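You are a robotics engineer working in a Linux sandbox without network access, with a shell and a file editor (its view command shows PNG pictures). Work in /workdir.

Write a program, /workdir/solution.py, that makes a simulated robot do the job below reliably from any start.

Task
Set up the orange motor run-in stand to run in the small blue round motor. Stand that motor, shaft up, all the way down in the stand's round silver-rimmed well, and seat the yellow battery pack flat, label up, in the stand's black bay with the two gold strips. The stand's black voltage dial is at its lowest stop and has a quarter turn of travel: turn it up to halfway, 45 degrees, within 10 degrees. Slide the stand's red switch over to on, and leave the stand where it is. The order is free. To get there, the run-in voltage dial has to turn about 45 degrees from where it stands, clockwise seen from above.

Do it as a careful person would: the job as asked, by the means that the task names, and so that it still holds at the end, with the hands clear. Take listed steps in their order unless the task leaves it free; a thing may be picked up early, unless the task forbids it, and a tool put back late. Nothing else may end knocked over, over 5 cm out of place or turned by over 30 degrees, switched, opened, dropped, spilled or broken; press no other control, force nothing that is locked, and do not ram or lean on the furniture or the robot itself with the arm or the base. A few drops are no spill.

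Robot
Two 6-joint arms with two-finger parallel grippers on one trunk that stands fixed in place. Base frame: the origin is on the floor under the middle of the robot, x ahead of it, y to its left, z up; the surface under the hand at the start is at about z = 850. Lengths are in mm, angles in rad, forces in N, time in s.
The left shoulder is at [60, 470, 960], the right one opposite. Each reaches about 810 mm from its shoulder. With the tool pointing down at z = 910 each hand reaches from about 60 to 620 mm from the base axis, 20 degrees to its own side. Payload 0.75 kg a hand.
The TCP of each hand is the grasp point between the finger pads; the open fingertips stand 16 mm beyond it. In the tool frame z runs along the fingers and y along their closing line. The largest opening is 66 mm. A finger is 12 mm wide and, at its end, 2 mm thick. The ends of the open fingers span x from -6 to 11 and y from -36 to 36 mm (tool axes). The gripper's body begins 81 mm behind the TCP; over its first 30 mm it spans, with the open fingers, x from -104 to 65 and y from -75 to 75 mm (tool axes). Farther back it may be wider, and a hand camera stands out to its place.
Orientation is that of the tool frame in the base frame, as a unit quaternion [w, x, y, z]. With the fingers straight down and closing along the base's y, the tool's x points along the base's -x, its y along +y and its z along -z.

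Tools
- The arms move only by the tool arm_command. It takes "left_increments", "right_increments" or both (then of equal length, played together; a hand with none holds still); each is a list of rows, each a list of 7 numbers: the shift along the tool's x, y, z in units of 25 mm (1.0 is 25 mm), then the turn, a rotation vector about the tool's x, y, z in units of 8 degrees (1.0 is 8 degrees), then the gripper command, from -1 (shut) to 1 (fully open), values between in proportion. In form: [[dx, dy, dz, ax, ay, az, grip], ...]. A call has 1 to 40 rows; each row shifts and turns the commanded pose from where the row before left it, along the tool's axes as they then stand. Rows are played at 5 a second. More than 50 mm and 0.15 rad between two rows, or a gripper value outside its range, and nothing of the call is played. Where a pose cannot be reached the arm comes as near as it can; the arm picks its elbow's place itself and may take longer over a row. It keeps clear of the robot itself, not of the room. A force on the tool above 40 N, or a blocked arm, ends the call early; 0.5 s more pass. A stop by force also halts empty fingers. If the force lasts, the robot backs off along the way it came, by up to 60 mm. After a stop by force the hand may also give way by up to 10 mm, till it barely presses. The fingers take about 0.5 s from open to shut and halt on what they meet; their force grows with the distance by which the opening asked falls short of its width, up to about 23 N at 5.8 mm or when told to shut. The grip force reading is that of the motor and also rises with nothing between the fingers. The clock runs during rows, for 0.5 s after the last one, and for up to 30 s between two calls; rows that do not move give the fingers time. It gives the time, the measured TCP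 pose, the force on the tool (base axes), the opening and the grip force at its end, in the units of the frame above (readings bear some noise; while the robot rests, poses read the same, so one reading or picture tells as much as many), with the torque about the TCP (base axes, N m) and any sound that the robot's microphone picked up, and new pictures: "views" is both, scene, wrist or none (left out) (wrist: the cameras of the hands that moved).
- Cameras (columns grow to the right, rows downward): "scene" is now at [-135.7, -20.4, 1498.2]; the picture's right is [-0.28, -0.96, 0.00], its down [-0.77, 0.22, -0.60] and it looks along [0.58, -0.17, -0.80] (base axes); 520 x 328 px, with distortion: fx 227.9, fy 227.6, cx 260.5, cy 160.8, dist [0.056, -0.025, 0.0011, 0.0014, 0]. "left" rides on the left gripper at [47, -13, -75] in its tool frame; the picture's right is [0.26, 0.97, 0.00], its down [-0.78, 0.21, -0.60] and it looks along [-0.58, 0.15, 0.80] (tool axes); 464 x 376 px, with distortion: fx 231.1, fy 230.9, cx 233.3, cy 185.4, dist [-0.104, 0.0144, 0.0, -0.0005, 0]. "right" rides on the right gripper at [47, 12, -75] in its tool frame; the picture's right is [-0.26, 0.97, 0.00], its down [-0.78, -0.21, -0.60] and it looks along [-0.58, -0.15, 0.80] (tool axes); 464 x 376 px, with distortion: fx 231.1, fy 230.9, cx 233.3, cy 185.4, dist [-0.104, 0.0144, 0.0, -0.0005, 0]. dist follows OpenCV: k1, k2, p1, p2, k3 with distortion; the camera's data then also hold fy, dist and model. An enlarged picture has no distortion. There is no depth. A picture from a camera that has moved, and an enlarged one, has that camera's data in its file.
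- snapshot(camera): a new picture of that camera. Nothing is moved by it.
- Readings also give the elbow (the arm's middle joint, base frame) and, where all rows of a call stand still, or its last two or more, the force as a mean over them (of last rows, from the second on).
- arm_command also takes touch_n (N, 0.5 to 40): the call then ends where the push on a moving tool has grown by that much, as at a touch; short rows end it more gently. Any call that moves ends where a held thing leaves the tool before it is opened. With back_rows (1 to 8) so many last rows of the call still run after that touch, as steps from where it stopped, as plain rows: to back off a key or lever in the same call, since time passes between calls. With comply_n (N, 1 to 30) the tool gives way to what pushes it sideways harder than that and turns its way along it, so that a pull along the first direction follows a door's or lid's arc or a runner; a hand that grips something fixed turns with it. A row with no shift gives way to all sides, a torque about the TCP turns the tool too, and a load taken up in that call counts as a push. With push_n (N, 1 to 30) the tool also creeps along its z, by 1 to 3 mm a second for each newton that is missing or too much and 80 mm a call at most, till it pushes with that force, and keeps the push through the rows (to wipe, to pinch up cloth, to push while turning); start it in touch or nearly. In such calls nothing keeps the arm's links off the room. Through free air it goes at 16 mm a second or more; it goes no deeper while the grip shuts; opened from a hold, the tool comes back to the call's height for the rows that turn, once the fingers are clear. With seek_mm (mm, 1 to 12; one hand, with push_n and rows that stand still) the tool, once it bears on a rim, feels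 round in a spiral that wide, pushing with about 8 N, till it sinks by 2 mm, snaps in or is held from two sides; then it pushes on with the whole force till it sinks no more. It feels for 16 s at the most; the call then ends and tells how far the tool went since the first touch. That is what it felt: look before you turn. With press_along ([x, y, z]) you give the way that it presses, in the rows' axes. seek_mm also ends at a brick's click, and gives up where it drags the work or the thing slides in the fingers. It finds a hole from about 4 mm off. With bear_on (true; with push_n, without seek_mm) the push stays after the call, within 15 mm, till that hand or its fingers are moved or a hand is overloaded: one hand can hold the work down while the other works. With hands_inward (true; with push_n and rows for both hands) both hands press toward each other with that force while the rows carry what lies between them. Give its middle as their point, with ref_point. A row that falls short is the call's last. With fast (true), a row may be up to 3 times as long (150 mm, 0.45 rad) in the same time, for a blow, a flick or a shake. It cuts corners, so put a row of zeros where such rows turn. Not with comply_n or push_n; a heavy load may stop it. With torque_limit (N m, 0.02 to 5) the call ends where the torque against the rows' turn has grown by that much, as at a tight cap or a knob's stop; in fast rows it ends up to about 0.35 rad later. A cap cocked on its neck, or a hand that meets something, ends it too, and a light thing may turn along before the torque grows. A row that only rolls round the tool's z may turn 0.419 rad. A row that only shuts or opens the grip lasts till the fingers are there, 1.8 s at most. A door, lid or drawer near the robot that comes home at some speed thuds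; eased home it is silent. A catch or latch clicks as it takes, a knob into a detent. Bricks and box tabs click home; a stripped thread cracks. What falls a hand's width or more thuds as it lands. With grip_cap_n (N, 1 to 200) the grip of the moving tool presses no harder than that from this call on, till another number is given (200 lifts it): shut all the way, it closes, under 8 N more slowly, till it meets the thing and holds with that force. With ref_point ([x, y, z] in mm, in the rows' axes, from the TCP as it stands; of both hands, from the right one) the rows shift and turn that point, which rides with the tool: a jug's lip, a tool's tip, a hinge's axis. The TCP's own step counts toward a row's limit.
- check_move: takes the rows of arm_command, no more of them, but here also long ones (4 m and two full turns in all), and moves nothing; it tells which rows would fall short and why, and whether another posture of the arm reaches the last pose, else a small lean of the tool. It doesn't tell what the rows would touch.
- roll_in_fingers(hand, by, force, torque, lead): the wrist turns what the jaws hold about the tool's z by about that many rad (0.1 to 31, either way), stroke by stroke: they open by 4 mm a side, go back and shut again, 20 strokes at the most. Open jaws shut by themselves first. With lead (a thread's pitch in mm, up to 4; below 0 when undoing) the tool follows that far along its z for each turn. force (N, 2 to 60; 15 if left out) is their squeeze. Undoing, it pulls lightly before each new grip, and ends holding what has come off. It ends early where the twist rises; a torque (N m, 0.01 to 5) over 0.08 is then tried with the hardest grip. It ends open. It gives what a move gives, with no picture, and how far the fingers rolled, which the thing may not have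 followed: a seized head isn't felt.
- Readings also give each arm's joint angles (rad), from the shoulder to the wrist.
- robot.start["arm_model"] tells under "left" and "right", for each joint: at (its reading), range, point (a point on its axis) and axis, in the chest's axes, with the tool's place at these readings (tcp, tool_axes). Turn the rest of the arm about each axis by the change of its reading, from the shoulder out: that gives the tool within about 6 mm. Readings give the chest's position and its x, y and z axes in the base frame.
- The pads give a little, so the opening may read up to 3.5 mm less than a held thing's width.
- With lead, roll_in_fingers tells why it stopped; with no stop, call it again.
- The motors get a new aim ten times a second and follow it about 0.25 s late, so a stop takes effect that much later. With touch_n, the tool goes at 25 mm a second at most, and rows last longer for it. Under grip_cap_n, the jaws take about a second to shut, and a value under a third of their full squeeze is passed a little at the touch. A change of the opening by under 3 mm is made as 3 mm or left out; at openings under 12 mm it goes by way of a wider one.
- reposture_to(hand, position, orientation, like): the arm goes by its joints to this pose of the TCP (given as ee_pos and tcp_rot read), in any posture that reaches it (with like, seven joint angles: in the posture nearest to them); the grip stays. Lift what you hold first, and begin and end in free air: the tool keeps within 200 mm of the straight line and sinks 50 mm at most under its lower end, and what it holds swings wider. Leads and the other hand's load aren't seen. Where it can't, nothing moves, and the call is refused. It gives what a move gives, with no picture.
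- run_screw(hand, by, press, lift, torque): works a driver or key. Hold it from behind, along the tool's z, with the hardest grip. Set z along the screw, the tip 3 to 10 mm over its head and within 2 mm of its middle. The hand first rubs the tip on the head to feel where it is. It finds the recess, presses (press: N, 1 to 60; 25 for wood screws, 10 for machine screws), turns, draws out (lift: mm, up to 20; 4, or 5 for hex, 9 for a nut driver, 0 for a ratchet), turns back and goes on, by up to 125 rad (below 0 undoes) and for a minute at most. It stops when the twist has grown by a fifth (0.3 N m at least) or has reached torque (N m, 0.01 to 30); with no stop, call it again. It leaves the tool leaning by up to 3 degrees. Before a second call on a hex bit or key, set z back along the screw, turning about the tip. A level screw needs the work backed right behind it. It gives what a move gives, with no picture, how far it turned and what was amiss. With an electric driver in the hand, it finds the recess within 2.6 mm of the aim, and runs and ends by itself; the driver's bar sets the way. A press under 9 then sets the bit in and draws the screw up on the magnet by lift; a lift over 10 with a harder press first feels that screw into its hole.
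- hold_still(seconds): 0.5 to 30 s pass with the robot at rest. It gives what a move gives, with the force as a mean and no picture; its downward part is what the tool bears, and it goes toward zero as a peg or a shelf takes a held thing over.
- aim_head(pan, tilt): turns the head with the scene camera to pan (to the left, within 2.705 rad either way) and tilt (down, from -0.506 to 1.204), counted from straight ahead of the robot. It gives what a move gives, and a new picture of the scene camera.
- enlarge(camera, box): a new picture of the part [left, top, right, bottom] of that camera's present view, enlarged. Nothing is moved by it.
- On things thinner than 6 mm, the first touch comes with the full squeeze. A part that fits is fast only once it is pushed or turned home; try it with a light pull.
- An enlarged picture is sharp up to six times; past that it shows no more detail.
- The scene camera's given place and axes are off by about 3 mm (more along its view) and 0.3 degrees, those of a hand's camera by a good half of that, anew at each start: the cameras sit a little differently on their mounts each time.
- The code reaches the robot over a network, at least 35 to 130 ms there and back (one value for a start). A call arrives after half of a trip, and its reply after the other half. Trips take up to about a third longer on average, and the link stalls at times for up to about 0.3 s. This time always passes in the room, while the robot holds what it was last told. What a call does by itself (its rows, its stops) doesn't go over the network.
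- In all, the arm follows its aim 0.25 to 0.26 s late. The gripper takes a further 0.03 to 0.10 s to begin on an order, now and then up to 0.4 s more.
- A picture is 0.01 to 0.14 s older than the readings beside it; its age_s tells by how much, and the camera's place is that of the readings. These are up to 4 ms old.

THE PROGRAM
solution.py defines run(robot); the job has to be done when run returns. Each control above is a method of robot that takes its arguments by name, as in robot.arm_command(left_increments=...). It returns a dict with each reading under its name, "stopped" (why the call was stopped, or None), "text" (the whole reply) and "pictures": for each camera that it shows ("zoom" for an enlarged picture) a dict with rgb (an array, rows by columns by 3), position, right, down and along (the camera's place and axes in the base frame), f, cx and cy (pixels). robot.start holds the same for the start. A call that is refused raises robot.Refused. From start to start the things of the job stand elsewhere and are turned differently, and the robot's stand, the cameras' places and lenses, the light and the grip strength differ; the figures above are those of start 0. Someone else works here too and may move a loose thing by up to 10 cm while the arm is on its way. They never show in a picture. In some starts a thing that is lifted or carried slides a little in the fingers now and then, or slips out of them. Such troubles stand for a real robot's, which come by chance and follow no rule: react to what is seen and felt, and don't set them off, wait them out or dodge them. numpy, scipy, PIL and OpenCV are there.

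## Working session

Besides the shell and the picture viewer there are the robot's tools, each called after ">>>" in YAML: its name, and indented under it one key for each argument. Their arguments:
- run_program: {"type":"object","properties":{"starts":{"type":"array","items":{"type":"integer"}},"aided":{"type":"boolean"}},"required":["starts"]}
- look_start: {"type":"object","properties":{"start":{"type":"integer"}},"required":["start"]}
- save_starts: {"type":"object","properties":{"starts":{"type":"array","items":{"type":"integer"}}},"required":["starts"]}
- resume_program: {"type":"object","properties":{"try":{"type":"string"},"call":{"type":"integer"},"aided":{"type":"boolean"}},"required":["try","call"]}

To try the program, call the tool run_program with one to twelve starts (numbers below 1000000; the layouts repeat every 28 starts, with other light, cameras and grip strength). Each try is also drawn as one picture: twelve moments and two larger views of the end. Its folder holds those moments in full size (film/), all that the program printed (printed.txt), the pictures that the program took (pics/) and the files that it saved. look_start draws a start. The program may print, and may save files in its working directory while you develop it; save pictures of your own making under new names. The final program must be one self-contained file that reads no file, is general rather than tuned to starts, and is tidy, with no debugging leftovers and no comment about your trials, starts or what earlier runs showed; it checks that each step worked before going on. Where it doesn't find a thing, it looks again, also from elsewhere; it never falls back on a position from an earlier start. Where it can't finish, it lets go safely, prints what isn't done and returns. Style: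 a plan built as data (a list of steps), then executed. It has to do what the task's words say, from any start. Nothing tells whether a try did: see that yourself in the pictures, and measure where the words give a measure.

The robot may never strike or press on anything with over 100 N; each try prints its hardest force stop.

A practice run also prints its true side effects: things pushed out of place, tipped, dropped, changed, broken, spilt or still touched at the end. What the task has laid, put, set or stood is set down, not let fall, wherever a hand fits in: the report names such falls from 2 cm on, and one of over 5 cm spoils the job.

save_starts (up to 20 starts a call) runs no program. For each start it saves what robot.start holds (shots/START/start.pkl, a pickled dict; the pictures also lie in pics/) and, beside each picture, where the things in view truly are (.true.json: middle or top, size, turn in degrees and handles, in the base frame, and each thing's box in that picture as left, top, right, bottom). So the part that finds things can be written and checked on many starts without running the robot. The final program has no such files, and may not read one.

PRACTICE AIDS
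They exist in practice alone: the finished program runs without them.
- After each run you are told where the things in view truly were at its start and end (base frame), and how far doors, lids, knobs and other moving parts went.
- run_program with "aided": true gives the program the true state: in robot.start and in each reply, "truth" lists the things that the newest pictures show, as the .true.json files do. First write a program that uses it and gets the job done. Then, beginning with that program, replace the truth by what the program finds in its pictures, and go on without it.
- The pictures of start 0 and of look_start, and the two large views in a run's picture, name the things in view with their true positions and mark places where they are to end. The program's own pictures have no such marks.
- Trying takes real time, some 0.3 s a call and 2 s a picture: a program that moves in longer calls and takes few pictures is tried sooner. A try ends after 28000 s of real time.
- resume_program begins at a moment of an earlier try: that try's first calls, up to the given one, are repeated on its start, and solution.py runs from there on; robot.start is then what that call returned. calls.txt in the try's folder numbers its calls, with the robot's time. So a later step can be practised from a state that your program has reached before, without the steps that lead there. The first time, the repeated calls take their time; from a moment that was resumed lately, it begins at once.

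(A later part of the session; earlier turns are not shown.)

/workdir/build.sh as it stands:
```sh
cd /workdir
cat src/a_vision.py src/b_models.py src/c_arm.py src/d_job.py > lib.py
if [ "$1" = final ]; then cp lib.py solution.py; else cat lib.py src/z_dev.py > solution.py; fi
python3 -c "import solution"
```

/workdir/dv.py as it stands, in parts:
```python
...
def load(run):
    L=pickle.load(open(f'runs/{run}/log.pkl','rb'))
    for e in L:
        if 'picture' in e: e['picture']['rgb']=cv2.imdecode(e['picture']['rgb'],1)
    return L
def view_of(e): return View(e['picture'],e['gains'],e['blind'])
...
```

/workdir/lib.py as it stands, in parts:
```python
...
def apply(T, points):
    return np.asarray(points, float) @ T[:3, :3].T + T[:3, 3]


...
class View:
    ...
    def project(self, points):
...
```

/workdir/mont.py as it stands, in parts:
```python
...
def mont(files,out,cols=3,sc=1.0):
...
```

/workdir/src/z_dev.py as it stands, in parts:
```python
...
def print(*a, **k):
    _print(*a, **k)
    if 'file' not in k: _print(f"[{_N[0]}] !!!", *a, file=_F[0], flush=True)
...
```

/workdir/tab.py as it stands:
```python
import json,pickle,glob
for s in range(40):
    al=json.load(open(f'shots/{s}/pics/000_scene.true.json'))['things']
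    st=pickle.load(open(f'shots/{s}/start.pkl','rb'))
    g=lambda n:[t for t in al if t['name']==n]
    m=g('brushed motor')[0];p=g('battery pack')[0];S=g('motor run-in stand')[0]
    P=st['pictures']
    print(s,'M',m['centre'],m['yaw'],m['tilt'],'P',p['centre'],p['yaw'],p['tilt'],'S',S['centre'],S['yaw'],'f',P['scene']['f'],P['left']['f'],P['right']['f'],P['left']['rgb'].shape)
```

```bash
cd /workdir && sed -n 330,800p src/d_job.py; cat src/z_dev.py
```

```text
        raise Trouble(f"the {thing.name} didn't get to its seat")

    def set_dial(self):
        hold = self.planner().hold_on_stand((*STAND.DIAL, 38.5), range(45, 181, 15), 44, -45)
        arm = hold.arm
        self.hover(arm, self.stand @ hold.grasp, hold.width)
        self.see_stand(arm)
        for _ in range(3):
            way = STAND.HALFWAY - self.pointer(arm)
            if abs(way) < 3:
                break
            grasp = shift(*STAND.DIAL) @ turn("z", -22.5 - way / 2) @ inv(shift(*STAND.DIAL)) @ hold.grasp
            self.close_in(arm, grasp, lambda: self.see_stand(arm), 1.6)
            arm.grip(0, 14)
            if arm.width < 15:
                raise Trouble("the fingers missed the dial")
            pivot, start = arm.stand @ shift(*STAND.DIAL), arm.tool
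            arm.follow(lambda share: pivot @ turn("z", share * way) @ inv(pivot) @ start, 9)
            self.release(arm)
            arm.look()
            self.see_stand(arm)
        return arm

    def switch_on(self):
        """The open fingers are centred just past the on position; as they shut, one of them slides the switch."""
        x, y = STAND.SWITCH
        hold = self.planner().hold_on_stand((x + STAND.TRAVEL, y, 35.5), [90], 36)
        arm = hold.arm
        self.hover(arm, self.stand @ hold.grasp, hold.width)
        self.see_stand(arm)
        for beyond in (1.0, 2.5, 4.0):
            if self.slider(arm) > STAND.TRAVEL - 0.9:
                break
            self.close_in(arm, shift(beyond) @ hold.grasp, lambda: self.see_stand(arm), 1.4)
            arm.grip(0, 14)
            self.release(arm)
            arm.look()
            self.see_stand(arm)
        return arm

    # The checks; each needs the stand's pose from the camera's latest picture

    def pointer(self, camera):
        return STAND.pointer(camera.close_up(apply(camera.stand, (*STAND.DIAL, 42)), 30), camera.stand)

    def slider(self, camera):
        return STAND.slider(camera.close_up(apply(camera.stand, (*STAND.SWITCH, 30)), 30), camera.stand)

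    def is_seated(self, camera, thing):
        seat = camera.stand @ thing.seat
        off = inv(seat) @ self.see(camera, thing, seat, (1.5, 8, 6, 4), in_seat=True)
        return norm(off[:2, 3]) < 4 and abs(off[2, 3]) < 3.5 and tilt(off) < 7

    def dial_is_halfway(self, camera):
        return abs(self.pointer(camera) - STAND.HALFWAY) < 7

    def switch_is_on(self, camera):
        return self.slider(camera) > STAND.TRAVEL - 1.5


# ---------------------------------------------------------------- the plan

Step = namedtuple("Step", "goal do check arguments", defaults=((),))

PLAN = [
    Step("the motor stands in the well", Job.install, Job.is_seated, (MOTOR,)),
    Step("the battery pack lies in the bay", Job.install, Job.is_seated, (PACK,)),
    Step("the dial is at halfway", Job.set_dial, Job.dial_is_halfway),
    Step("the switch is on", Job.switch_on, Job.switch_is_on),
]
TRIES, ROUNDS = 4, 1


def carry_out(job, step):
    """Does a step and checks it with the hand's camera; after trouble it lets go and begins the step anew."""
    for _ in range(TRIES):
        try:
            if job.stand is None:
                job.find_stand()
            arm = step.do(job, *step.arguments)
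            arm.look()
            job.see_stand(arm)
            if step.check(job, arm, *step.arguments):
                return
            raise Trouble("the check failed")
        except (Trouble, job.robot.Refused) as trouble:
            print(f"Trouble before {step.goal}: {trouble}")
        try:
            job.let_go()
        except (Trouble, job.robot.Refused) as trouble:
            print(f"Trouble in letting go: {trouble}")


def still_undone(job):
    """The steps that don't hold when looked at with the hands clear."""
    undone, camera = [], None
    for step in PLAN:
        try:
            camera = camera or job.find_stand()
            if not step.check(job, camera, *step.arguments):
                undone.append(step)
        except (Trouble, job.robot.Refused):
            undone.append(step)
    return undone


def run(robot):
    job, undone = Job(robot), PLAN
    for _ in range(ROUNDS):
        for step in undone:
            carry_out(job, step)
        undone = still_undone(job)
        if not undone:
            print("Done: " + ", ".join(step.goal for step in PLAN) + ".")
            return
    print("Not done: " + ", ".join(step.goal for step in undone) + ".")


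# ======== development only
import pickle as _pk, os as _os, time as _time
np.set_printoptions(precision=1, suppress=True, linewidth=200)
_LOG = []; _N = [0]; _last = {}; _F = [None]
def _p(*a):
    print(*a, file=_F[0], flush=True)
def _d(T):
    return f"{T[:3,3]} rv{np.degrees(rotation_vector(T))}"
class _Robot:
    def __init__(s, r): s._r = r; s.start = r.start; s.Refused = r.Refused; s.n = 0
    def __getattr__(s, k):
        def f(**kw):
            s.n += 1; _N[0] = s.n
            r = getattr(s._r, k)(**kw); _last['r'] = {**_last.get('r', {}), **r}
            if r.get('stopped'): _p(f"[{s.n}] STOPPED", r['stopped'])
            for line in r['text'].split('\n'):
                if 'sound' in line or 'hear' in line or 'short' in line: _p(f"[{s.n}] TEXT", line)
            return r
        return f
_vinit = View.__init__
def _vi(s, picture, gains=None, blind=()):
    _vinit(s, picture, gains, blind); s.picture = picture; s.n = _N[0]
View.__init__ = _vi
def _rec(kind, view, **kw):
    pic = dict(view.picture); pic['rgb'] = cv2.imencode('.png', pic['rgb'])[1]
    _LOG.append(dict(kind=kind, n=view.n, picture=pic, gains=view.gains, blind=list(view.blind), truth=_last['r'].get('truth'), **kw))
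_shares = []
def _closely(th):
    old = th.closely
    def f(*a):
        T, sh = old(*a); _shares.append(round(sh, 2)); return T, sh
    th.closely = f
for _th in (STAND, MOTOR, PACK): _closely(_th)
_track = track
def track(view, thing, guess, loose):
    _shares.clear(); T = None
    try:
        T = _track(view, thing, guess, loose); return T
    finally:
        _rec('track', view, thing=thing.name, guess=guess, loose=loose, T=T)
        _p(f"[{view.n}]   track {thing.name[:7]}", _shares if len(_shares) < 4 else f"max {max(_shares)} of {len(_shares)}", 'FAIL' if T is None else f"{T[:3,3]} tilt {tilt(T):.1f} hd {heading(T):.1f} d {T[:3,3]-guess[:3,3]}")
_recog = recognise
def recognise(view, thing, *a):
    s, T = _recog(view, thing, *a); _rec('recognise', view, thing=thing.name, T=T, score=s)
    _p(f"[{view.n}]   recognise {thing.name} {s:.2f} {T[:3,3]} tilt {tilt(T):.0f} hd {heading(T):.0f}"); return s, T
_follow = Arm.follow
def _fo(s, path, pace):
    A = s.tool; B = path(1.0); _follow(s, path, pace); r = _last['r']
    _p(f"[{_N[0]}] t{r['t']:.0f} {s.name[0]} move {B[:3,3]-A[:3,3]} {apart(A,B)[1]:.1f}deg err {s.tool[:3,3]-B[:3,3]} {apart(s.tool,B)[1]:.1f}deg F {np.array(r[s.name+'_force']).round()} w {s.width}")
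    _LOG.append(dict(kind='move', n=_N[0], side=s.name, q0=s.joints(A), want=s.joints(B), q=s.joints(s.tool), aim=s.joints(s.aim), tool=s.tool, force=r[s.name+'_force']))
Arm.follow = _fo
def _wrap(cls, name, show):
    old = getattr(cls, name)
    def f(s, *a, **k):
        out = old(s, *a, **k); _p(f"[{_N[0]}] {name}", show(s, out, *a)); return out
    setattr(cls, name, f)
def _hd(T): return f"hd {heading(T @ turn('z', -90)) + 0:.0f}" if 0 else f"hd {np.degrees(np.arctan2(-T[0,1], T[1,1])):.0f} lean {np.degrees(np.arctan2(-T[2,0], -T[2,2])):.0f}"
_wrap(Arm, 'grip', lambda s, o, *a: f"{a} w {s.width} f {_last['r'][s.name+'_grip_force']} F {_last['r'][s.name+'_force']}")
_wrap(Job, 'offset', lambda s, o, *a: _d(o) + " in hand " + str(inv(a[0].load[1].grasp)[:3,3]))
_wrap(Job, 'pointer', lambda s, o, *a: round(o, 1))
_wrap(Job, 'slider', lambda s, o, *a: round(o, 1))
_wrap(Planner, 'next_carry', lambda s, o, th, T: f"{o.cost:.1f} {o.hold.arm.name} {_hd(T @ o.hold.grasp)} -> {o.goal[:3,3]} {_hd(o.goal @ o.hold.grasp)} w {o.hold.width:.0f}")
_wrap(Planner, 'hold_on_stand', lambda s, o, *a: f"{o.cost:.1f} {o.arm.name} {_hd(s.stand @ o.grasp)}")
_see = Job.see
def _se(s, camera, thing, guess, loose, in_seat=False):
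    T = _see(s, camera, thing, guess, loose, in_seat); _LOG[-1]['stand'] = camera.stand; _LOG[-1]['tool'] = getattr(camera, 'tool', None)
    if loose[0] == 1.5: _p("    seated?", camera.name, _d(inv(camera.stand @ thing.seat) @ T))
    return T
Job.see = _se
_run = run; _print = print
def print(*a, **k):
    _print(*a, **k)
    if 'file' not in k: _print(f"[{_N[0]}] !!!", *a, file=_F[0], flush=True)
def run(robot):
    _F[0] = open('dev.txt', 'w'); t0 = _time.process_time()
    try: _run(_Robot(robot))
    finally:
        _print('calls', _N[0], 't', _last['r']['t'], 'cpu', round(_time.process_time() - t0)); _pk.dump(_LOG, open('log.pkl', 'wb'))
```

```bash
cd /workdir && ls runs | tail -20; ls runs/011_start14; cat runs/011_start14/printed.txt; python3 tab.py | head -40; cat dv.py mont.py
```

```text
002_start1
004_start0
005_start0
006_start0
007_start0
008_start10
008_start2
008_start4
008_start5
008_start6
008_start7
009_start0
010_start0
010_start4
011_start14
011_start20
011_start4
calls.txt
dev.txt
film
film.png
log.pkl
pics
printed.txt
solution.py
Trouble before the battery pack lies in the bay: the battery pack isn't seen where it was expected
Done: the motor stands in the well, the battery pack lies in the bay, the dial is at halfway, the switch is on.
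calls 200 t 230.0 cpu 15
0 M [441.0, -320.0, 866.0] 177.0 0 P [268.0, 102.0, 858.0] 60.0 0 S [400.0, -50.0, 871.0] -90.0 f 227.9 231.1 231.1 (376, 464, 3)
1 M [345.0, -164.0, 866.0] -86.0 0 P [309.0, 150.0, 858.0] -53.0 0 S [400.0, -50.0, 871.0] -90.0 f 230.3 231.1 231.1 (376, 464, 3)
2 M [304.0, -233.0, 866.0] 101.0 0 P [291.0, -13.0, 858.0] 178.0 0 S [400.0, -50.0, 871.0] -90.0 f 227.4 231.1 231.1 (376, 464, 3)
3 M [415.0, -339.0, 866.0] 12.0 0 P [410.0, 169.0, 858.0] 94.0 0 S [400.0, -50.0, 871.0] -90.0 f 203.7 231.1 231.1 (376, 464, 3)
4 M [301.0, -261.0, 866.0] 135.0 0 P [342.0, 185.0, 858.0] 54.0 0 S [400.0, -100.0, 871.0] -90.0 f 262.7 231.1 231.1 (376, 464, 3)
5 M [334.0, -161.0, 866.0] -71.0 0 P [273.0, 117.0, 858.0] 44.0 0 S [400.0, -50.0, 871.0] -90.0 f 232.6 231.1 231.1 (376, 464, 3)
6 M [446.0, -175.0, 866.0] 113.0 0 P [423.0, 202.0, 858.0] -62.0 0 S [450.0, -50.0, 871.0] -90.0 f 228.7 231.1 231.1 (376, 464, 3)
7 M [425.0, -212.0, 866.0] -143.0 0 P [409.0, 253.0, 858.0] -130.0 0 S [450.0, 0.0, 871.0] -90.0 f 208.0 231.1 231.1 (376, 464, 3)
8 M [319.0, -182.0, 866.0] -73.0 0 P [398.0, 83.0, 858.0] -80.0 0 S [400.0, -50.0, 871.0] -90.0 f 249.2 231.1 231.1 (376, 464, 3)
9 M [437.0, -321.0, 866.0] 178.0 0 P [304.0, 151.0, 858.0] 75.0 0 S [400.0, -50.0, 871.0] -90.0 f 234.0 231.1 231.1 (376, 464, 3)
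10 M [300.0, -177.0, 866.0] -13.0 0 P [417.0, 191.0, 858.0] -180.0 0 S [400.0, -50.0, 871.0] -90.0 f 209.8 231.1 231.1 (376, 464, 3)
11 M [309.0, -148.0, 866.0] 158.0 0 P [271.0, 206.0, 858.0] 127.0 0 S [400.0, -50.0, 871.0] -90.0 f 257.5 231.1 231.1 (376, 464, 3)
12 M [336.0, -296.0, 866.0] -161.0 0 P [308.0, 145.0, 858.0] -139.0 0 S [400.0, -50.0, 871.0] -90.0 f 215.6 231.1 231.1 (376, 464, 3)
13 M [352.0, -293.0, 866.0] 80.0 0 P [479.0, 169.0, 858.0] -148.0 0 S [450.0, 0.0, 871.0] -90.0 f 212.0 231.1 231.1 (376, 464, 3)
14 M [276.0, -136.0, 866.0] 176.0 0 P [354.0, 55.0, 858.0] 35.0 0 S [450.0, 0.0, 871.0] -90.0 f 206.5 231.1 231.1 (376, 464, 3)
15 M [258.0, -262.0, 866.0] -69.0 0 P [263.0, 34.0, 858.0] -40.0 0 S [400.0, -50.0, 871.0] -90.0 f 222.0 231.1 231.1 (376, 464, 3)
16 M [409.0, -233.0, 866.0] 138.0 0 P [265.0, 37.0, 858.0] -161.0 0 S [400.0, -50.0, 871.0] -90.0 f 238.4 231.1 231.1 (376, 464, 3)
17 M [407.0, -298.0, 866.0] 2.0 0 P [276.0, 189.0, 858.0] 159.0 0 S [400.0, -50.0, 871.0] -90.0 f 232.8 231.1 231.1 (376, 464, 3)
18 M [260.0, -275.0, 866.0] -46.0 0 P [356.0, 154.0, 858.0] -64.0 0 S [400.0, -50.0, 871.0] -90.0 f 257.8 231.1 231.1 (376, 464, 3)
19 M [365.0, -348.0, 866.0] -134.0 0 P [315.0, 97.0, 858.0] 66.0 0 S [400.0, -100.0, 871.0] -90.0 f 232.2 231.1 231.1 (376, 464, 3)
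20 M [474.0, -296.0, 866.0] 17.0 0 P [459.0, 45.0, 858.0] 114.0 0 S [450.0, -100.0, 871.0] -90.0 f 224.8 231.1 231.1 (376, 464, 3)
21 M [410.0, -352.0, 866.0] -68.0 0 P [272.0, 101.0, 858.0] -152.0 0 S [450.0, -50.0, 871.0] -90.0 f 202.8 231.1 231.1 (376, 464, 3)
22 M [408.0, -274.0, 866.0] -160.0 0 P [411.0, 140.0, 858.0] 106.0 0 S [400.0, -50.0, 871.0] -90.0 f 231.5 231.1 231.1 (376, 464, 3)
23 M [344.0, -292.0, 866.0] -114.0 0 P [419.0, 211.0, 858.0] -63.0 0 S [400.0, -50.0, 871.0] -90.0 f 207.3 231.1 231.1 (376, 464, 3)
24 M [293.0, -158.0, 866.0] 170.0 0 P [441.0, 138.0, 858.0] -30.0 0 S [400.0, -50.0, 871.0] -90.0 f 226.0 231.1 231.1 (376, 464, 3)
25 M [280.0, -304.0, 866.0] 60.0 0 P [354.0, 153.0, 858.0] -156.0 0 S [400.0, -50.0, 871.0] -90.0 f 226.7 231.1 231.1 (376, 464, 3)
26 M [473.0, -281.0, 866.0] 95.0 0 P [457.0, 22.0, 858.0] 159.0 0 S [450.0, -100.0, 871.0] -90.0 f 249.5 231.1 231.1 (376, 464, 3)
27 M [213.0, -236.0, 866.0] -167.0 0 P [278.0, -38.0, 858.0] -64.0 0 S [400.0, -100.0, 871.0] -90.0 f 271.7 231.1 231.1 (376, 464, 3)
28 M [441.0, -320.0, 866.0] 177.0 0 P [268.0, 102.0, 858.0] 60.0 0 S [400.0, -50.0, 871.0] -90.0 f 232.6 231.1 231.1 (376, 464, 3)
29 M [345.0, -164.0, 866.0] -86.0 0 P [309.0, 150.0, 858.0] -53.0 0 S [400.0, -50.0, 871.0] -90.0 f 226.4 231.1 231.1 (376, 464, 3)
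30 M [304.0, -233.0, 866.0] 101.0 0 P [291.0, -13.0, 858.0] 178.0 0 S [400.0, -50.0, 871.0] -90.0 f 209.2 231.1 231.1 (376, 464, 3)
31 M [415.0, -339.0, 866.0] 12.0 0 P [410.0, 169.0, 858.0] 94.0 0 S [400.0, -50.0, 871.0] -90.0 f 218.2 231.1 231.1 (376, 464, 3)
32 M [301.0, -261.0, 866.0] 135.0 0 P [342.0, 185.0, 858.0] 54.0 0 S [400.0, -100.0, 871.0] -90.0 f 253.0 231.1 231.1 (376, 464, 3)
33 M [334.0, -161.0, 866.0] -71.0 0 P [273.0, 117.0, 858.0] 44.0 0 S [400.0, -50.0, 871.0] -90.0 f 230.0 231.1 231.1 (376, 464, 3)
34 M [446.0, -175.0, 866.0] 113.0 0 P [423.0, 202.0, 858.0] -62.0 0 S [450.0, -50.0, 871.0] -90.0 f 263.1 231.1 231.1 (376, 464, 3)
35 M [425.0, -212.0, 866.0] -143.0 0 P [409.0, 253.0, 858.0] -130.0 0 S [450.0, 0.0, 871.0] -90.0 f 210.6 231.1 231.1 (376, 464, 3)
36 M [319.0, -182.0, 866.0] -73.0 0 P [398.0, 83.0, 858.0] -80.0 0 S [400.0, -50.0, 871.0] -90.0 f 222.0 231.1 231.1 (376, 464, 3)
37 M [437.0, -321.0, 866.0] 178.0 0 P [304.0, 151.0, 858.0] 75.0 0 S [400.0, -50.0, 871.0] -90.0 f 231.6 231.1 231.1 (376, 464, 3)
38 M [300.0, -177.0, 866.0] -13.0 0 P [417.0, 191.0, 858.0] -180.0 0 S [400.0, -50.0, 871.0] -90.0 f 234.8 231.1 231.1 (376, 464, 3)
39 M [309.0, -148.0, 866.0] 158.0 0 P [271.0, 206.0, 858.0] 127.0 0 S [400.0, -50.0, 871.0] -90.0 f 213.6 231.1 231.1 (376, 464, 3)
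import json,pickle,glob,os
from lib import *
from mont import mont
np.set_printoptions(precision=2,suppress=True,linewidth=200)
def pic(run,name):
    p=json.load(open(f'runs/{run}/pics/{name}.json')); p['rgb']=cv2.imread(f'runs/{run}/pics/{name}.png')[...,::-1].copy(); return p
def load(run):
    L=pickle.load(open(f'runs/{run}/log.pkl','rb'))
    for e in L:
        if 'picture' in e: e['picture']['rgb']=cv2.imdecode(e['picture']['rgb'],1)
    return L
def view_of(e): return View(e['picture'],e['gains'],e['blind'])
TH={t.name:t for t in (STAND,MOTOR,PACK)}
def overlay(rgb,view,T,edges,k=2,crop=None,gamma=0.7,blind=True):
    im=(255*(rgb[...,::-1]/255.)**gamma).astype(np.uint8); im=cv2.resize(im,None,fx=k,fy=k,interpolation=cv2.INTER_CUBIC)
    P=lambda q:tuple(np.round((np.clip(q,-2000,2000)+.5)*k-.5).astype(int).tolist())
    if blind:
      for s in view.blind:
        o=view.outline(s); o=np.vstack([np.linspace(a,b,8) for a,b in zip(o,np.roll(o,-1,0))])
        cv2.polylines(im,[np.array([P(q) for q in view.project(o)])],True,(255,0,255),1)
    if T is not None:
      for e in edges(apply(inv(T),view.T[:3,3])):
        for q in edge_points(view,T,e,3)[1]: cv2.circle(im,P(q),1,(0,255,0),-1)
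    if crop is not None: im=im[crop[1]*k:crop[3]*k,crop[0]*k:crop[2]*k]
    return im
import sys,cv2,numpy as np,os
def mont(files,out,cols=3,sc=1.0):
    ims=[]
    for f in files:
        im=cv2.imread(f) if isinstance(f,str) else f
        if sc!=1: im=cv2.resize(im,None,fx=sc,fy=sc,interpolation=cv2.INTER_CUBIC if sc>1 else cv2.INTER_AREA)
        if isinstance(f,str): cv2.putText(im,os.path.basename(f)[:-4],(3,12),0,0.45,(0,255,255),1)
        ims.append(im)
    H=max(i.shape[0] for i in ims);W=max(i.shape[1] for i in ims)
    rows=(len(ims)+cols-1)//cols
    M=np.zeros((rows*H,cols*W,3),np.uint8)
    for k,i in enumerate(ims): M[k//cols*H:k//cols*H+i.shape[0],k%cols*W:k%cols*W+i.shape[1]]=i
    cv2.imwrite(out,M)
if __name__=='__main__':
    mont(sys.argv[4:],sys.argv[1],int(sys.argv[2]),float(sys.argv[3]))
```

```bash
cd /workdir && cut -c1-150 runs/011_start14/dev.txt | grep -v "track" | head -150
```

```text
[1] t3 l move [-42.3 298.8  -6. ] 29.9deg err [-0.7  1.4  0.4] 0.9deg F [10. -5.  5.] w 66.0
[2] t7 r move [ -45.7 -307.7   -5.5] 30.0deg err [-0.9 -1.7  1. ] 1.2deg F [8. 2. 6.] w 66.0
[4]   recognise stand 0.90 [447.6   1.4 850. ] tilt 0 hd -90
[8]   recognise motor 0.87 [ 275.4 -135.1  850. ] tilt 0 hd -0
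[8] next_carry 0.9 right hd -15 lean 30 -> [467.9 -46.5 876. ] hd 15 lean 30 w 24
[9] t16 r move [   7.1  276.5 -156.4] 53.8deg err [-6.2  2.9 -3.3] 0.8deg F [ -2. -14.  -1.] w 49.9
[12] t18 r move [ 14.2  -6.7 -27.4] 3.3deg err [-0.4  1.8  1.4] 0.4deg F [0. 4. 5.] w 49.9
[15] t20 r move [ 10.5  -4.2 -17.9] 0.0deg err [-0.4  0.9  0.3] 0.4deg F [-0.  4.  6.] w 49.9
[18] t22 r move [ 5.8 -2.6 -9.7] 0.0deg err [ 0.  -0.3  0.1] 0.1deg F [-1.  4.  5.] w 49.9
[21] t23 r move [ 2.4 -0.5 -4.2] 0.0deg err [-0.   0.   0.1] 0.1deg F [0. 3. 6.] w 49.9
[24] grip (0,) w 23.0 f 33.0 F [-0.5, -0.9, 6.3]
[25] t27 r move [ 0.  0. 30.] 0.0deg err [ 0.7 -2.8 -4.7] 0.8deg F [ -1.  -2. -10.] w 23.0
[28] t29 r move [ 0.   0.  35.2] 0.0deg err [ 0.  -0.5 -0.3] 0.1deg F [ -0.  -2. -10.] w 23.0
[29] t32 r move [199.4  88.8  21.7] 31.1deg err [-1.2  0.7  0.6] 0.4deg F [-14. -17.  -4.] w 23.0
[31] offset [ 3.4  0.6 53.7] rv[-0.9 -0.3 -1.6] in hand [12.2  0.1 32.4]
[32] t34 r move [ -2.7  -2.1 -14.7] 0.0deg err [1.7 1.2 4.9] 0.0deg F [ 8. 10.  4.] w 23.0
[34] offset [ 2.   0.8 43.7] rv[-0.8 -0.3 -1.6] in hand [12.4  0.4 32.6]
[35] t36 r move [ -1.4  -1.5 -12.7] 0.0deg err [-0.6 -0.6 -2. ] 0.3deg F [1. 2. 6.] w 23.0
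[37] offset [-0.7 -0.2 28.9] rv[-0.7 -0.4 -1.5] in hand [12.7  0.1 32.7]
[38] t38 r move [ 0.5  0.6 -3.9] 0.0deg err [ 0.   0.3 -0.7] 0.0deg F [3. 4. 4.] w 23.0
[40] offset [ 0.1  0.4 24.3] rv[-0.7 -0.5 -1.4] in hand [12.6  0.2 32.6]
[41] t39 r move [ 0.  -0.3 -4.3] 0.0deg err [ 0.1  0.3 -0.7] 0.0deg F [2. 4. 6.] w 23.0
[43] offset [ 0.1  0.5 19.3] rv[-0.7 -0.5 -1.4] in hand [12.7  0.3 32.8]
[44] t41 r move [ 0.1 -0.4 -7.8] 0.0deg err [0.  1.  0.4] 0.0deg F [3. 4. 5.] w 23.0
[46] offset [ 0.3  0.8 12.1] rv[-0.7 -0.4 -1.4] in hand [12.5 -0.3 32.6]
[47] t43 r move [ -0.   -0.7 -12.5] 0.0deg err [-0.3 -0.   0.2] 0.0deg F [2. 2. 7.] w 23.0
[49] offset [-0.1  0.5 -0. ] rv[-0.7 -0.4 -1.3] in hand [12.5  0.  32.5]
[50] grip (49.0,) w 49.2 f 0.0 F [-1.1, -3.9, -1.5]
[51] t49 r move [-33.5  -9.7  60.7] 0.0deg err [ 1.7 -1.4 -5.1] 0.6deg F [11. 15. -2.] w 49.2
    seated? right [-0.6  0.2 -0.5] rv[ 0.1 -0.1 -0. ]
[54] t51 r move [0.  0.  6.1] 0.0deg err [-1.3 -0.7 -1.4] 0.5deg F [-1. -2. -8.] w 49.2
[55] t55 r move [-195.5 -337.9  127.4] 32.3deg err [-1.8 -1.3  2.4] 2.3deg F [8. 6. 7.] w 49.2
[59]   recognise battery pack 0.94 [351.5  55.7 850. ] tilt 0 hd 36
[59] next_carry 5.5 left hd -54 lean 25 -> [335.1 100.8 850. ] hd -150 lean 25 w 30
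[60] t61 l move [ 101.9 -317.3 -156.4] 34.4deg err [-7.3 -2.5 -4. ] 1.1deg F [-6. 11.  1.] w 55.9
[61] t62 l move [ 7.4  2.6 -3.1] 1.1deg err [-0.3 -1.9  2.2] 0.2deg F [ 0. -1.  7.] w 55.9
[64] t65 l move [ 11.6  -8.1 -35. ] 0.0deg err [-0.2  0.4 -1.8] 0.3deg F [-7.  8.  3.] w 55.9
[66] !!! Trouble before the battery pack lies in the bay: the battery pack isn't seen where it was expected
[67] grip (66.0,) w 66.0 f 0.0 F [1.4, -4.9, 1.9]
[68] t70 l move [ 0.   0.  70.9] 0.0deg err [ 0.5  0.4 -6.6] 0.4deg F [  0.  -2. -10.] w 66.0
[69] t73 l move [-114.2  326.3  132.6] 34.5deg err [-0.1  3.4  2.7] 1.4deg F [ 6. -4.  2.] w 66.0
[71]   recognise stand 0.88 [447.6   1.5 850. ] tilt 0 hd -90
[75]   recognise battery pack 0.92 [365.5 148.2 850. ] tilt 0 hd 35
[75] next_carry 5.1 left hd -55 lean 20 -> [365.5 148.2 850. ] hd 45 lean 20 w 30
[76] t81 l move [ 119.5 -231.9 -158.7] 31.6deg err [-6.8 -6.1 -1.3] 0.4deg F [-5.  6.  2.] w 55.9
[79] t83 l move [ 17.1   0.  -36.6] 1.6deg err [-1.6 -0.3 -1.4] 0.6deg F [-10.   9.   1.] w 55.9
[82] t85 l move [  4.8  -6.5 -17.3] 0.0deg err [ 0.3 -0.1  0.6] 0.2deg F [-8. 10.  2.] w 55.9
[85] t87 l move [  1.8  -3.4 -10.4] 0.0deg err [ 0.1  0.1 -0.1] 0.1deg F [-7.  8.  3.] w 55.9
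[88] t88 l move [ 0.7 -1.9 -4.7] 0.0deg err [-0.8  0.2  0.3] 0.2deg F [-8.  9.  4.] w 55.9
[91] grip (0,) w 28.8 f 32.9 F [-2.9, 4.8, 4.5]
[92] t92 l move [ 0.  0. 30.] 0.0deg err [-0.5 -0.9 -5.6] 0.6deg F [  0.  -1. -12.] w 28.8
[95] t94 l move [ 0.   0.  45.9] 0.0deg err [1.  1.3 1.1] 0.6deg F [  1.  -1. -10.] w 28.8
[96] t100 l move [-4.6 -4.8 -1.1] 100.2deg err [1.  0.3 4.1] 0.7deg F [-8. 15. -3.] w 28.8
[97] t102 l move [ -1.   -0.4 -49.2] 0.7deg err [ 0.5 -1.4  1.2] 0.2deg F [ 2. -2.  5.] w 28.8
[98] t103 l move [ -0.5   1.4 -17.2] 0.2deg err [-0.3 -0.   0.4] 0.1deg F [ 1. -2.  6.] w 28.8
[99] t104 l move [ 0.  0. -3.] 0.0deg err [ 0.  -0.5  0.3] 0.2deg F [ 1. -1.  7.] w 28.8
[100] t106 l move [ 0.  0. -3.] 0.0deg err [-0.1  0.4  2. ] 0.6deg F [ 4. -6. 10.] w 28.8
[101] grip (54.8,) w 54.7 f 0.0 F [3.7, -5.1, 0.8]
[102] t111 l move [-17.3 -15.9  65.9] 0.0deg err [-0.7  0.7 -8.7] 1.0deg F [  2.  -0. -10.] w 54.7
[103] t113 l move [ 0.   0.  37.2] 0.0deg err [-0.2 -0.5  0.4] 0.2deg F [ 1.  0. -9.] w 54.7
[104] t117 l move [-113.8  268.6  125.6] 76.6deg err [-1.9  2.3  4.7] 1.5deg F [10. -6.  6.] w 54.7
[108]   recognise battery pack 0.83 [357.5 145.5 850. ] tilt 0 hd 133
[108] next_carry 1.1 left hd -137 lean 30 -> [461.3  51.5 878. ] hd 0 lean 30 w 30
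[109] t126 l move [ 158.5 -228.4 -160.7] 109.4deg err [-7.6 -4.5 -7. ] 1.7deg F [-13.   9.  -1.] w 54.7
[110] t127 l move [ 7.8  4.6 -3.4] 1.7deg err [-0.2 -0.7  0.7] 0.4deg F [ 3. -3.  6.] w 54.7
[113] t129 l move [-11.3  -6.1 -32.4] 2.9deg err [-0.2  0.1 -1.2] 0.3deg F [-2.  2.  3.] w 54.7
[116] t131 l move [ -6.9  -7.5 -15.3] 0.0deg err [ 0.1 -0.8  2.1] 0.2deg F [3. 0. 6.] w 54.7
[119] t132 l move [ -3.9  -2.9 -11.5] 0.0deg err [-0.8  0.5 -0.9] 0.3deg F [ 2. -1.  6.] w 54.7
[122] t134 l move [-1.  -2.6 -3.3] 0.0deg err [-0.7  0.6 -0.3] 0.4deg F [-2.  3.  4.] w 54.7
[125] grip (0,) w 28.8 f 32.7 F [-2.7, 2.8, 5.8]
[126] t138 l move [ 0.  0. 30.] 0.0deg err [-1.3 -1.3 -6.2] 0.7deg F [-1. -1. -9.] w 28.8
[129] t140 l move [ 0.   0.  48.7] 0.0deg err [0.3 0.2 0.3] 0.0deg F [  0.  -0. -10.] w 28.8
[130] t148 l move [ 94.8 -98.4   4.8] 136.5deg err [ 0.4 -0.6  7.8] 1.0deg F [-10.  15.  -0.] w 28.8
[132] offset [-1.4 -4.3 53.1] rv[-1.2 -1.8 -0.9] in hand [ 7.9 -0.5 22.7]
[133] t151 l move [  4.1  -1.8 -21.1] 2.4deg err [-0.1 -0.3  1.5] 0.5deg F [-7. 10.  2.] w 28.8
[135] offset [-0.1  0.1 34. ] rv[0.2 0.1 0.3] in hand [ 7.4 -0.5 22.4]
[136] t153 l move [  0.1   0.  -10. ] 0.0deg err [-0.4 -0.3  0.3] 0.2deg F [ 2. -2.  6.] w 28.8
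[138] offset [-0.  -0.5 24.3] rv[ 0.1 -0.   0.3] in hand [ 7.9 -0.3 22.3]
[139] t155 l move [ 0.6  0.1 -6.3] 0.0deg err [-0.5 -0.6 -0. ] 0.2deg F [ 1. -4.  6.] w 28.8
[141] offset [ 0.6 -0.3 17.8] rv[ 0.1 -0.   0.3] in hand [ 7.8 -0.4 22.6]
[142] t157 l move [ 0.3  0.6 -4.8] 0.0deg err [-0.5 -0.3 -0.1] 0.2deg F [ 1. -2.  7.] w 28.8
[144] offset [ 0.1 -0.8 12.8] rv[-0.1  0.3  0.3] in hand [ 8.3 -0.3 22.9]
[145] t160 l move [ 0.9  0.2 -8.3] 0.0deg err [-0.4 -0.1 -0.3] 0.1deg F [ 2. -3.  6.] w 28.8
[147] offset [ 0.5 -0.4  4.5] rv[ 0.3 -0.4  0.3] in hand [ 8.1 -0.9 22.1]
[148] grip (54.8,) w 54.7 f 0.0 F [-4.6, 7.1, -1.5]
[149] t165 l move [-36.9  -1.4  59.5] 0.0deg err [ 1.3  0.9 -9.3] 1.1deg F [ 3. -4. -7.] w 54.7
    seated? left [-0.7 -0.2 -0.5] rv[-1.2  0.   0.8]
[151] hold_on_stand 2.8 right hd 45 lean 30
[152] t167 l move [ 0.   0.  16.2] 0.0deg err [-0.1  0.4  0.5] 0.3deg F [ 1.  0. -9.] w 54.7
[153] t171 l move [-194.8  348.9  125.5] 44.1deg err [-2.9  3.   4.7] 1.9deg F [ 9. -6.  6.] w 54.7
[154] t175 r move [ 164.9  369.3 -144.7] 31.4deg err [-6.3  3.5 -9.8] 1.4deg F [ -9. -15.  -1.] w 44.2
[156] pointer 135.3
[157] t178 r move [ 16.4   5.4 -14.6] 2.6deg err [-1.1  2.4  0.4] 0.1deg F [-10. -12.  -0.] w 44.2
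[159] t179 r move [  9.    4.1 -17.5] 0.0deg err [ 0.  -1.1 -0.2] 0.3deg F [-12. -13.   0.] w 44.2
[161] t181 r move [ 4.1  4.4 -9.1] 0.0deg err [0.2 1.  0. ] 0.1deg F [-11. -14.   0.] w 44.2
[163] t182 r move [ 1.5  0.9 -4.4] 0.0deg err [ 0.4 -0.3  0.7] 0.0deg F [-12. -14.   2.] w 44.2
[165] grip (0, 14) w 21.6 f 13.1 F [-8.6, -10.4, 1.4]
[166] t189 r move [-1.6  3.1  0.1] 45.3deg err [-3.6  3.1 -3.5] 0.8deg F [-11. -19.  -0.] w 21.6
[167] grip (47.6,) w 47.8 f 0.0 F [2.3, 5.2, 0.7]
[168] t194 r move [-34.5  -3.1  60.9] 0.0deg err [ 5.3 -3.1 -4.7] 0.5deg F [ 1. -1. -8.] w 47.8
[170] pointer 90.3
[172] pointer 91.5
[172] hold_on_stand 1.3 left hd 0 lean 30
[173] t197 r move [ 0.   0.  18.4] 0.0deg err [-0.3 -0.8  0.2] 0.1deg F [-1. -2. -8.] w 47.8
[174] t202 r move [-153.5 -388.8  125.8] 40.8deg err [-2.8 -2.1  4. ] 2.0deg F [8. 5. 8.] w 47.8
[175] t206 l move [ 151.  -362.2 -150. ] 40.9deg err [-6.7 -5.  -5.3] 0.7deg F [-8. 16. -2.] w 35.8
[177] slider -0.4
[178] t209 l move [ 29.1   4.5 -20.4] 1.8deg err [-2.3 -0.7 -0.2] 0.5deg F [-8. 15.  1.] w 35.8
[180] t210 l move [ 11.9  -0.2 -17.4] 0.0deg err [ 0.4  0.2 -0.6] 0.1deg F [-10.  15.   1.] w 35.8
[182] t212 l move [ 4.6 -0.6 -9. ] 0.0deg err [-0.7 -0.2 -0.6] 0.1deg F [-10.  15.   2.] w 35.8
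[184] t213 l move [ 3.  -0.2 -3.5] 0.0deg err [ 1.   0.3 -0.1] 0.3deg F [-9. 15.  1.] w 35.8
[186] TEXT heard: click
[186] grip (0, 14) w 7.2 f 16.7 F [1.2, -3.2, 6.5]
[187] grip (33.2,) w 33.1 f 0.0 F [-1.0, 2.1, -0.9]
[188] t222 l move [-36.5  -1.1  59.7] 0.0deg err [ 1.7  0.5 -8.3] 0.6deg F [ 2. -1. -8.] w 33.1
[190] slider 7.8
[192] slider 7.6
[193] t224 l move [ 0.   0.  24.5] 0.0deg err [-0.3  0.   0.9] 0.2deg F [ 0.  0. -9.] w 33.1
[194] t229 l move [-156.1  361.8  125.1] 43.6deg err [-2.3  2.6  3.9] 1.8deg F [ 8. -5.  7.] w 33.1
[196]   recognise stand 0.83 [447.8   0.1 850. ] tilt 0 hd -89
    seated? scene [-0.4  0.1 -1.8] rv[-1.  -0.9  0. ]
    seated? scene [-0.2  0.2 -2.2] rv[-1.6 -0.1  1.1]
[199] pointer 90.3
[200] slider 8.2
[200] !!! Done: the motor stands in the well, the battery pack lies in the bay, the dial is at halfway, the switch is on.
```

```bash
cd /workdir && cat > q1.py <<'E'
from dv import *
L=load('011_start14')
ims=[]
for e in L:
    if e['kind']=='track' and e['thing']=='motor' and e['n'] in (11,14,17,20,27,31,43):
        ims.append(e['picture']['rgb'][...,::-1].copy())
for e in L:
    if e['kind']=='track' and e['thing']=='stand' and e['n'] in (30,33):
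        ims.append(e['picture']['rgb'][...,::-1].copy())
print(len(ims),[i.shape for i in ims])
mont(ims,'v/a.png',3,0.8)
E
python3 q1.py
```

```text
9 [(380, 464, 3), (380, 464, 3), (380, 464, 3), (380, 464, 3), (380, 464, 3), (380, 464, 3), (380, 464, 3), (376, 464, 3), (376, 464, 3)]
```

View /workdir/v/a.png

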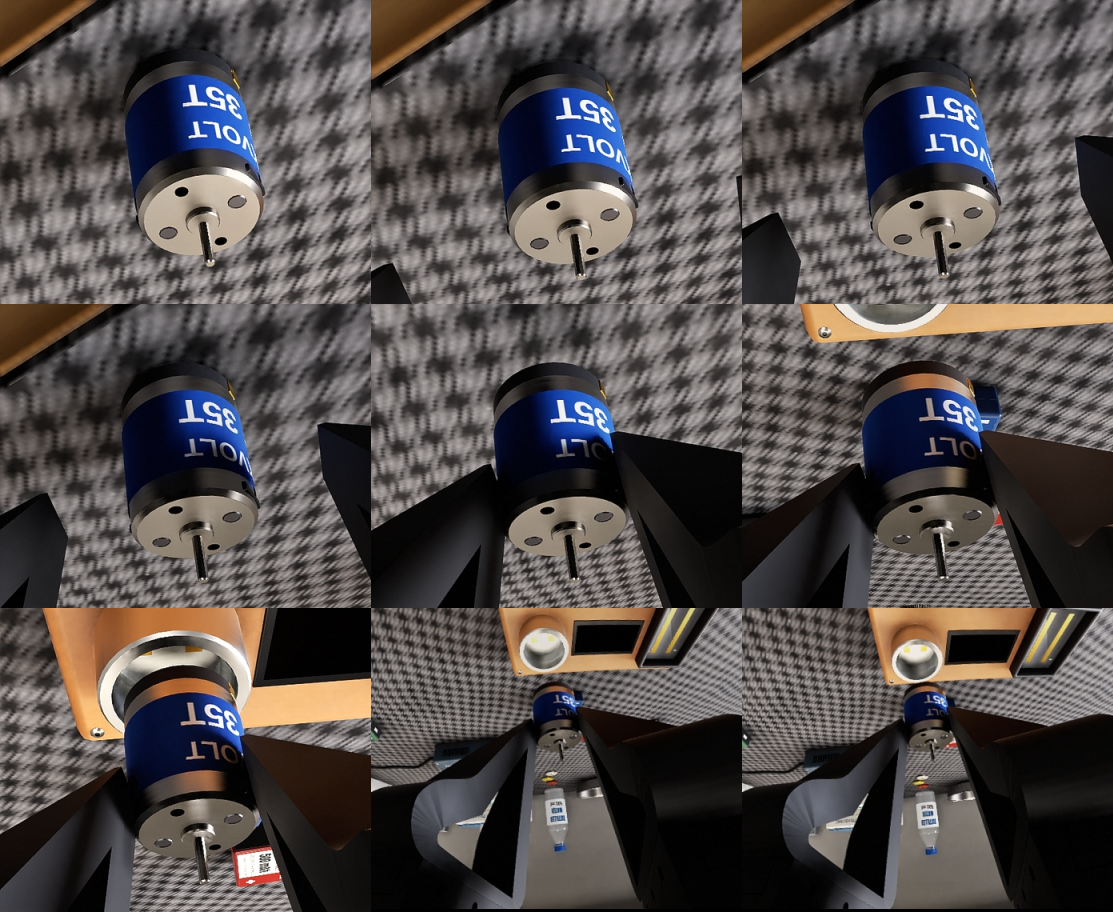

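```bash
cd /workdir && cat > q2.py <<'E'
from dv import *
ims=[]
for run in ('011_start14','011_start20','011_start4'):
  L=load(run); k=0
  for e in L:
    if e['kind']=='track' and e['thing']=='stand' and e['T'] is not None and k<2:
        v=view_of(e); T=e['T']
        # rectify the well floor
        g=np.stack(np.meshgrid(np.linspace(48-20,48+20,400),np.linspace(20+20,20-20,400)),-1)
        P=apply(T,np.dstack([g,np.full((400,400),26.3)]).reshape(-1,3))
        px=v.project(P).reshape(400,400,2).astype(np.float32)
        ims.append(cv2.remap(e['picture']['rgb'][...,::-1].copy(),px[...,0],px[...,1],cv2.INTER_CUBIC)); k+=1
mont(ims,'v/a.png',3,0.8)
E
python3 q2.py; grep -n "terminal\|shaft\|spin" -r shots/0/*.json | head; ls shots/0 shots/0/pics; python3 -c "
import json;d=json.load(open('shots/0/pics/000_scene.true.json'));print(json.dumps(d)[:2500])"
```

```text
shots/0:
pics
start.pkl

shots/0/pics:
000_left.json
000_left.png
000_left.true.json
000_right.json
000_right.png
000_right.true.json
000_scene.json
000_scene.png
000_scene.true.json
{"time_s": 0.0, "things": [{"name": "brushed motor", "centre": [441.0, -320.0, 866.0], "size": [24.0, 24.0, 33.0], "yaw": 177.0, "tilt": 0, "foot_top_z": [850.0, 883.0], "box": [291, 124, 297, 134]}, {"name": "run-in stand motor well", "top": [420.0, -98.0, 876.0], "size": [27.0, 27.0], "yaw": -90.0}, {"name": "battery pack", "centre": [268.0, 102.0, 858.0], "size": [30.0, 48.0, 17.0], "yaw": 60.0, "tilt": 0, "foot_top_z": [850.0, 867.0], "box": [180, 185, 196, 202]}, {"name": "run-in stand pack bay", "top": [414.0, 0.0, 878.0], "size": [34.0, 52.0], "yaw": -90.0}, {"name": "run-in voltage dial", "centre": [374.0, -54.0, 884.0], "handles": [[374.0, -54.0, 889.0]], "moves": "turns", "axis": [0.0, 0.0, -1.0], "pivot": [374.0,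 -54.0, 876.0], "now": 0.0, "shut_open": [0.0, 90.0], "box": [226, 149, 233, 158]}, {"name": "run-in stand switch", "centre": [372.0, -3.0, 880.0], "handles": [[372.0, -3.0, 881.0]], "moves": "slides", "axis": [0.0, -1.0, 0.0], "now": 0.0, "shut_open": [0.0, 8.0]}, {"name": "motor run-in stand", "centre": [400.0, -50.0, 871.0], "size": [150.0, 110.0, 43.0], "yaw": -90.0, "tilt": 0, "foot_top_z": [850.0, 893.0], "box": [204, 136, 252, 170]}, {"name": "battery pack", "centre": [515.0, -80.0, 858.0], "size": [30.0, 48.0, 17.0], "yaw": -10.0, "tilt": 0, "foot_top_z": [850.0, 867.0], "box": [223, 125, 236, 134]}, {"name": "battery pack", "centre": [520.0, -350.0, 858.0], "size": [30.0, 48.0, 17.0], "yaw": -20.0, "tilt": 0, "foot_top_z": [850.0, 867.0], "box": [287, 111, 300, 119]}, {"name": "charger mode dial", "centre": [620.0, -220.0, 894.0], "handles": [[620.0, -220.0, 899.0]], "moves": "turns", "axis": [0.0, 0.0, -1.0], "pivot": [620.0, -220.0, 886.0], "now": 0.0, "shut_open": [0.0, 90.0], "box": [255, 96, 260, 102]}, {"name": "battery pack", "centre": [580.0, -50.0, 858.0], "size": [30.0, 48.0, 17.0], "yaw": -82.0, "tilt": 0, "foot_top_z": [850.0, 867.0], "box": [214, 114, 225, 126]}, {"name": "charger start key", "centre": [622.0, -258.0, 888.0], "handles": [[622.0, -258.0, 890.0]], "moves": "slides", "axis": [0.0, 0.0, -1.0], "now": -0.0, "shut_open": [0.0, 2.0]}, {"name": "brushed motor", "centre": [590.0, 80.0, 866.0], "size": [24.0, 24.0, 33.0], "yaw": -90.0, "tilt": 0, "foot_top_z": [850.0, 883.0], "box": [182, 118, 187, 127]}, {"name": "pack charger", "centre": [640.0, -210.0, 873.0], "size": [140.0, 100.0, 47.0], "yaw": -90.0, "tilt": 0, "foot_top_z": [850.0, 897.0], "box": [235, 89, 272, 115]}, {"name": "cross wrench", "centre":grep: shots/0/*.json: No such file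 or directory
```

View /workdir/v/a.png

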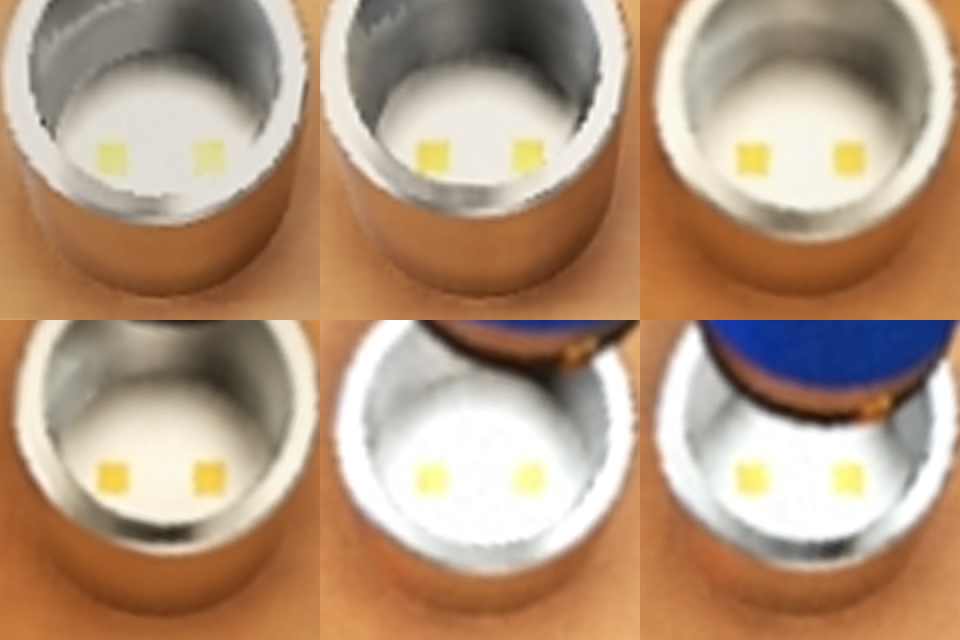

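```bash
cd /workdir && sed -i 's/^TRIES, ROUNDS = 4, 1/TRIES, ROUNDS = 5, 2/' src/d_job.py && sh build.sh
```

```text
(no output)
```

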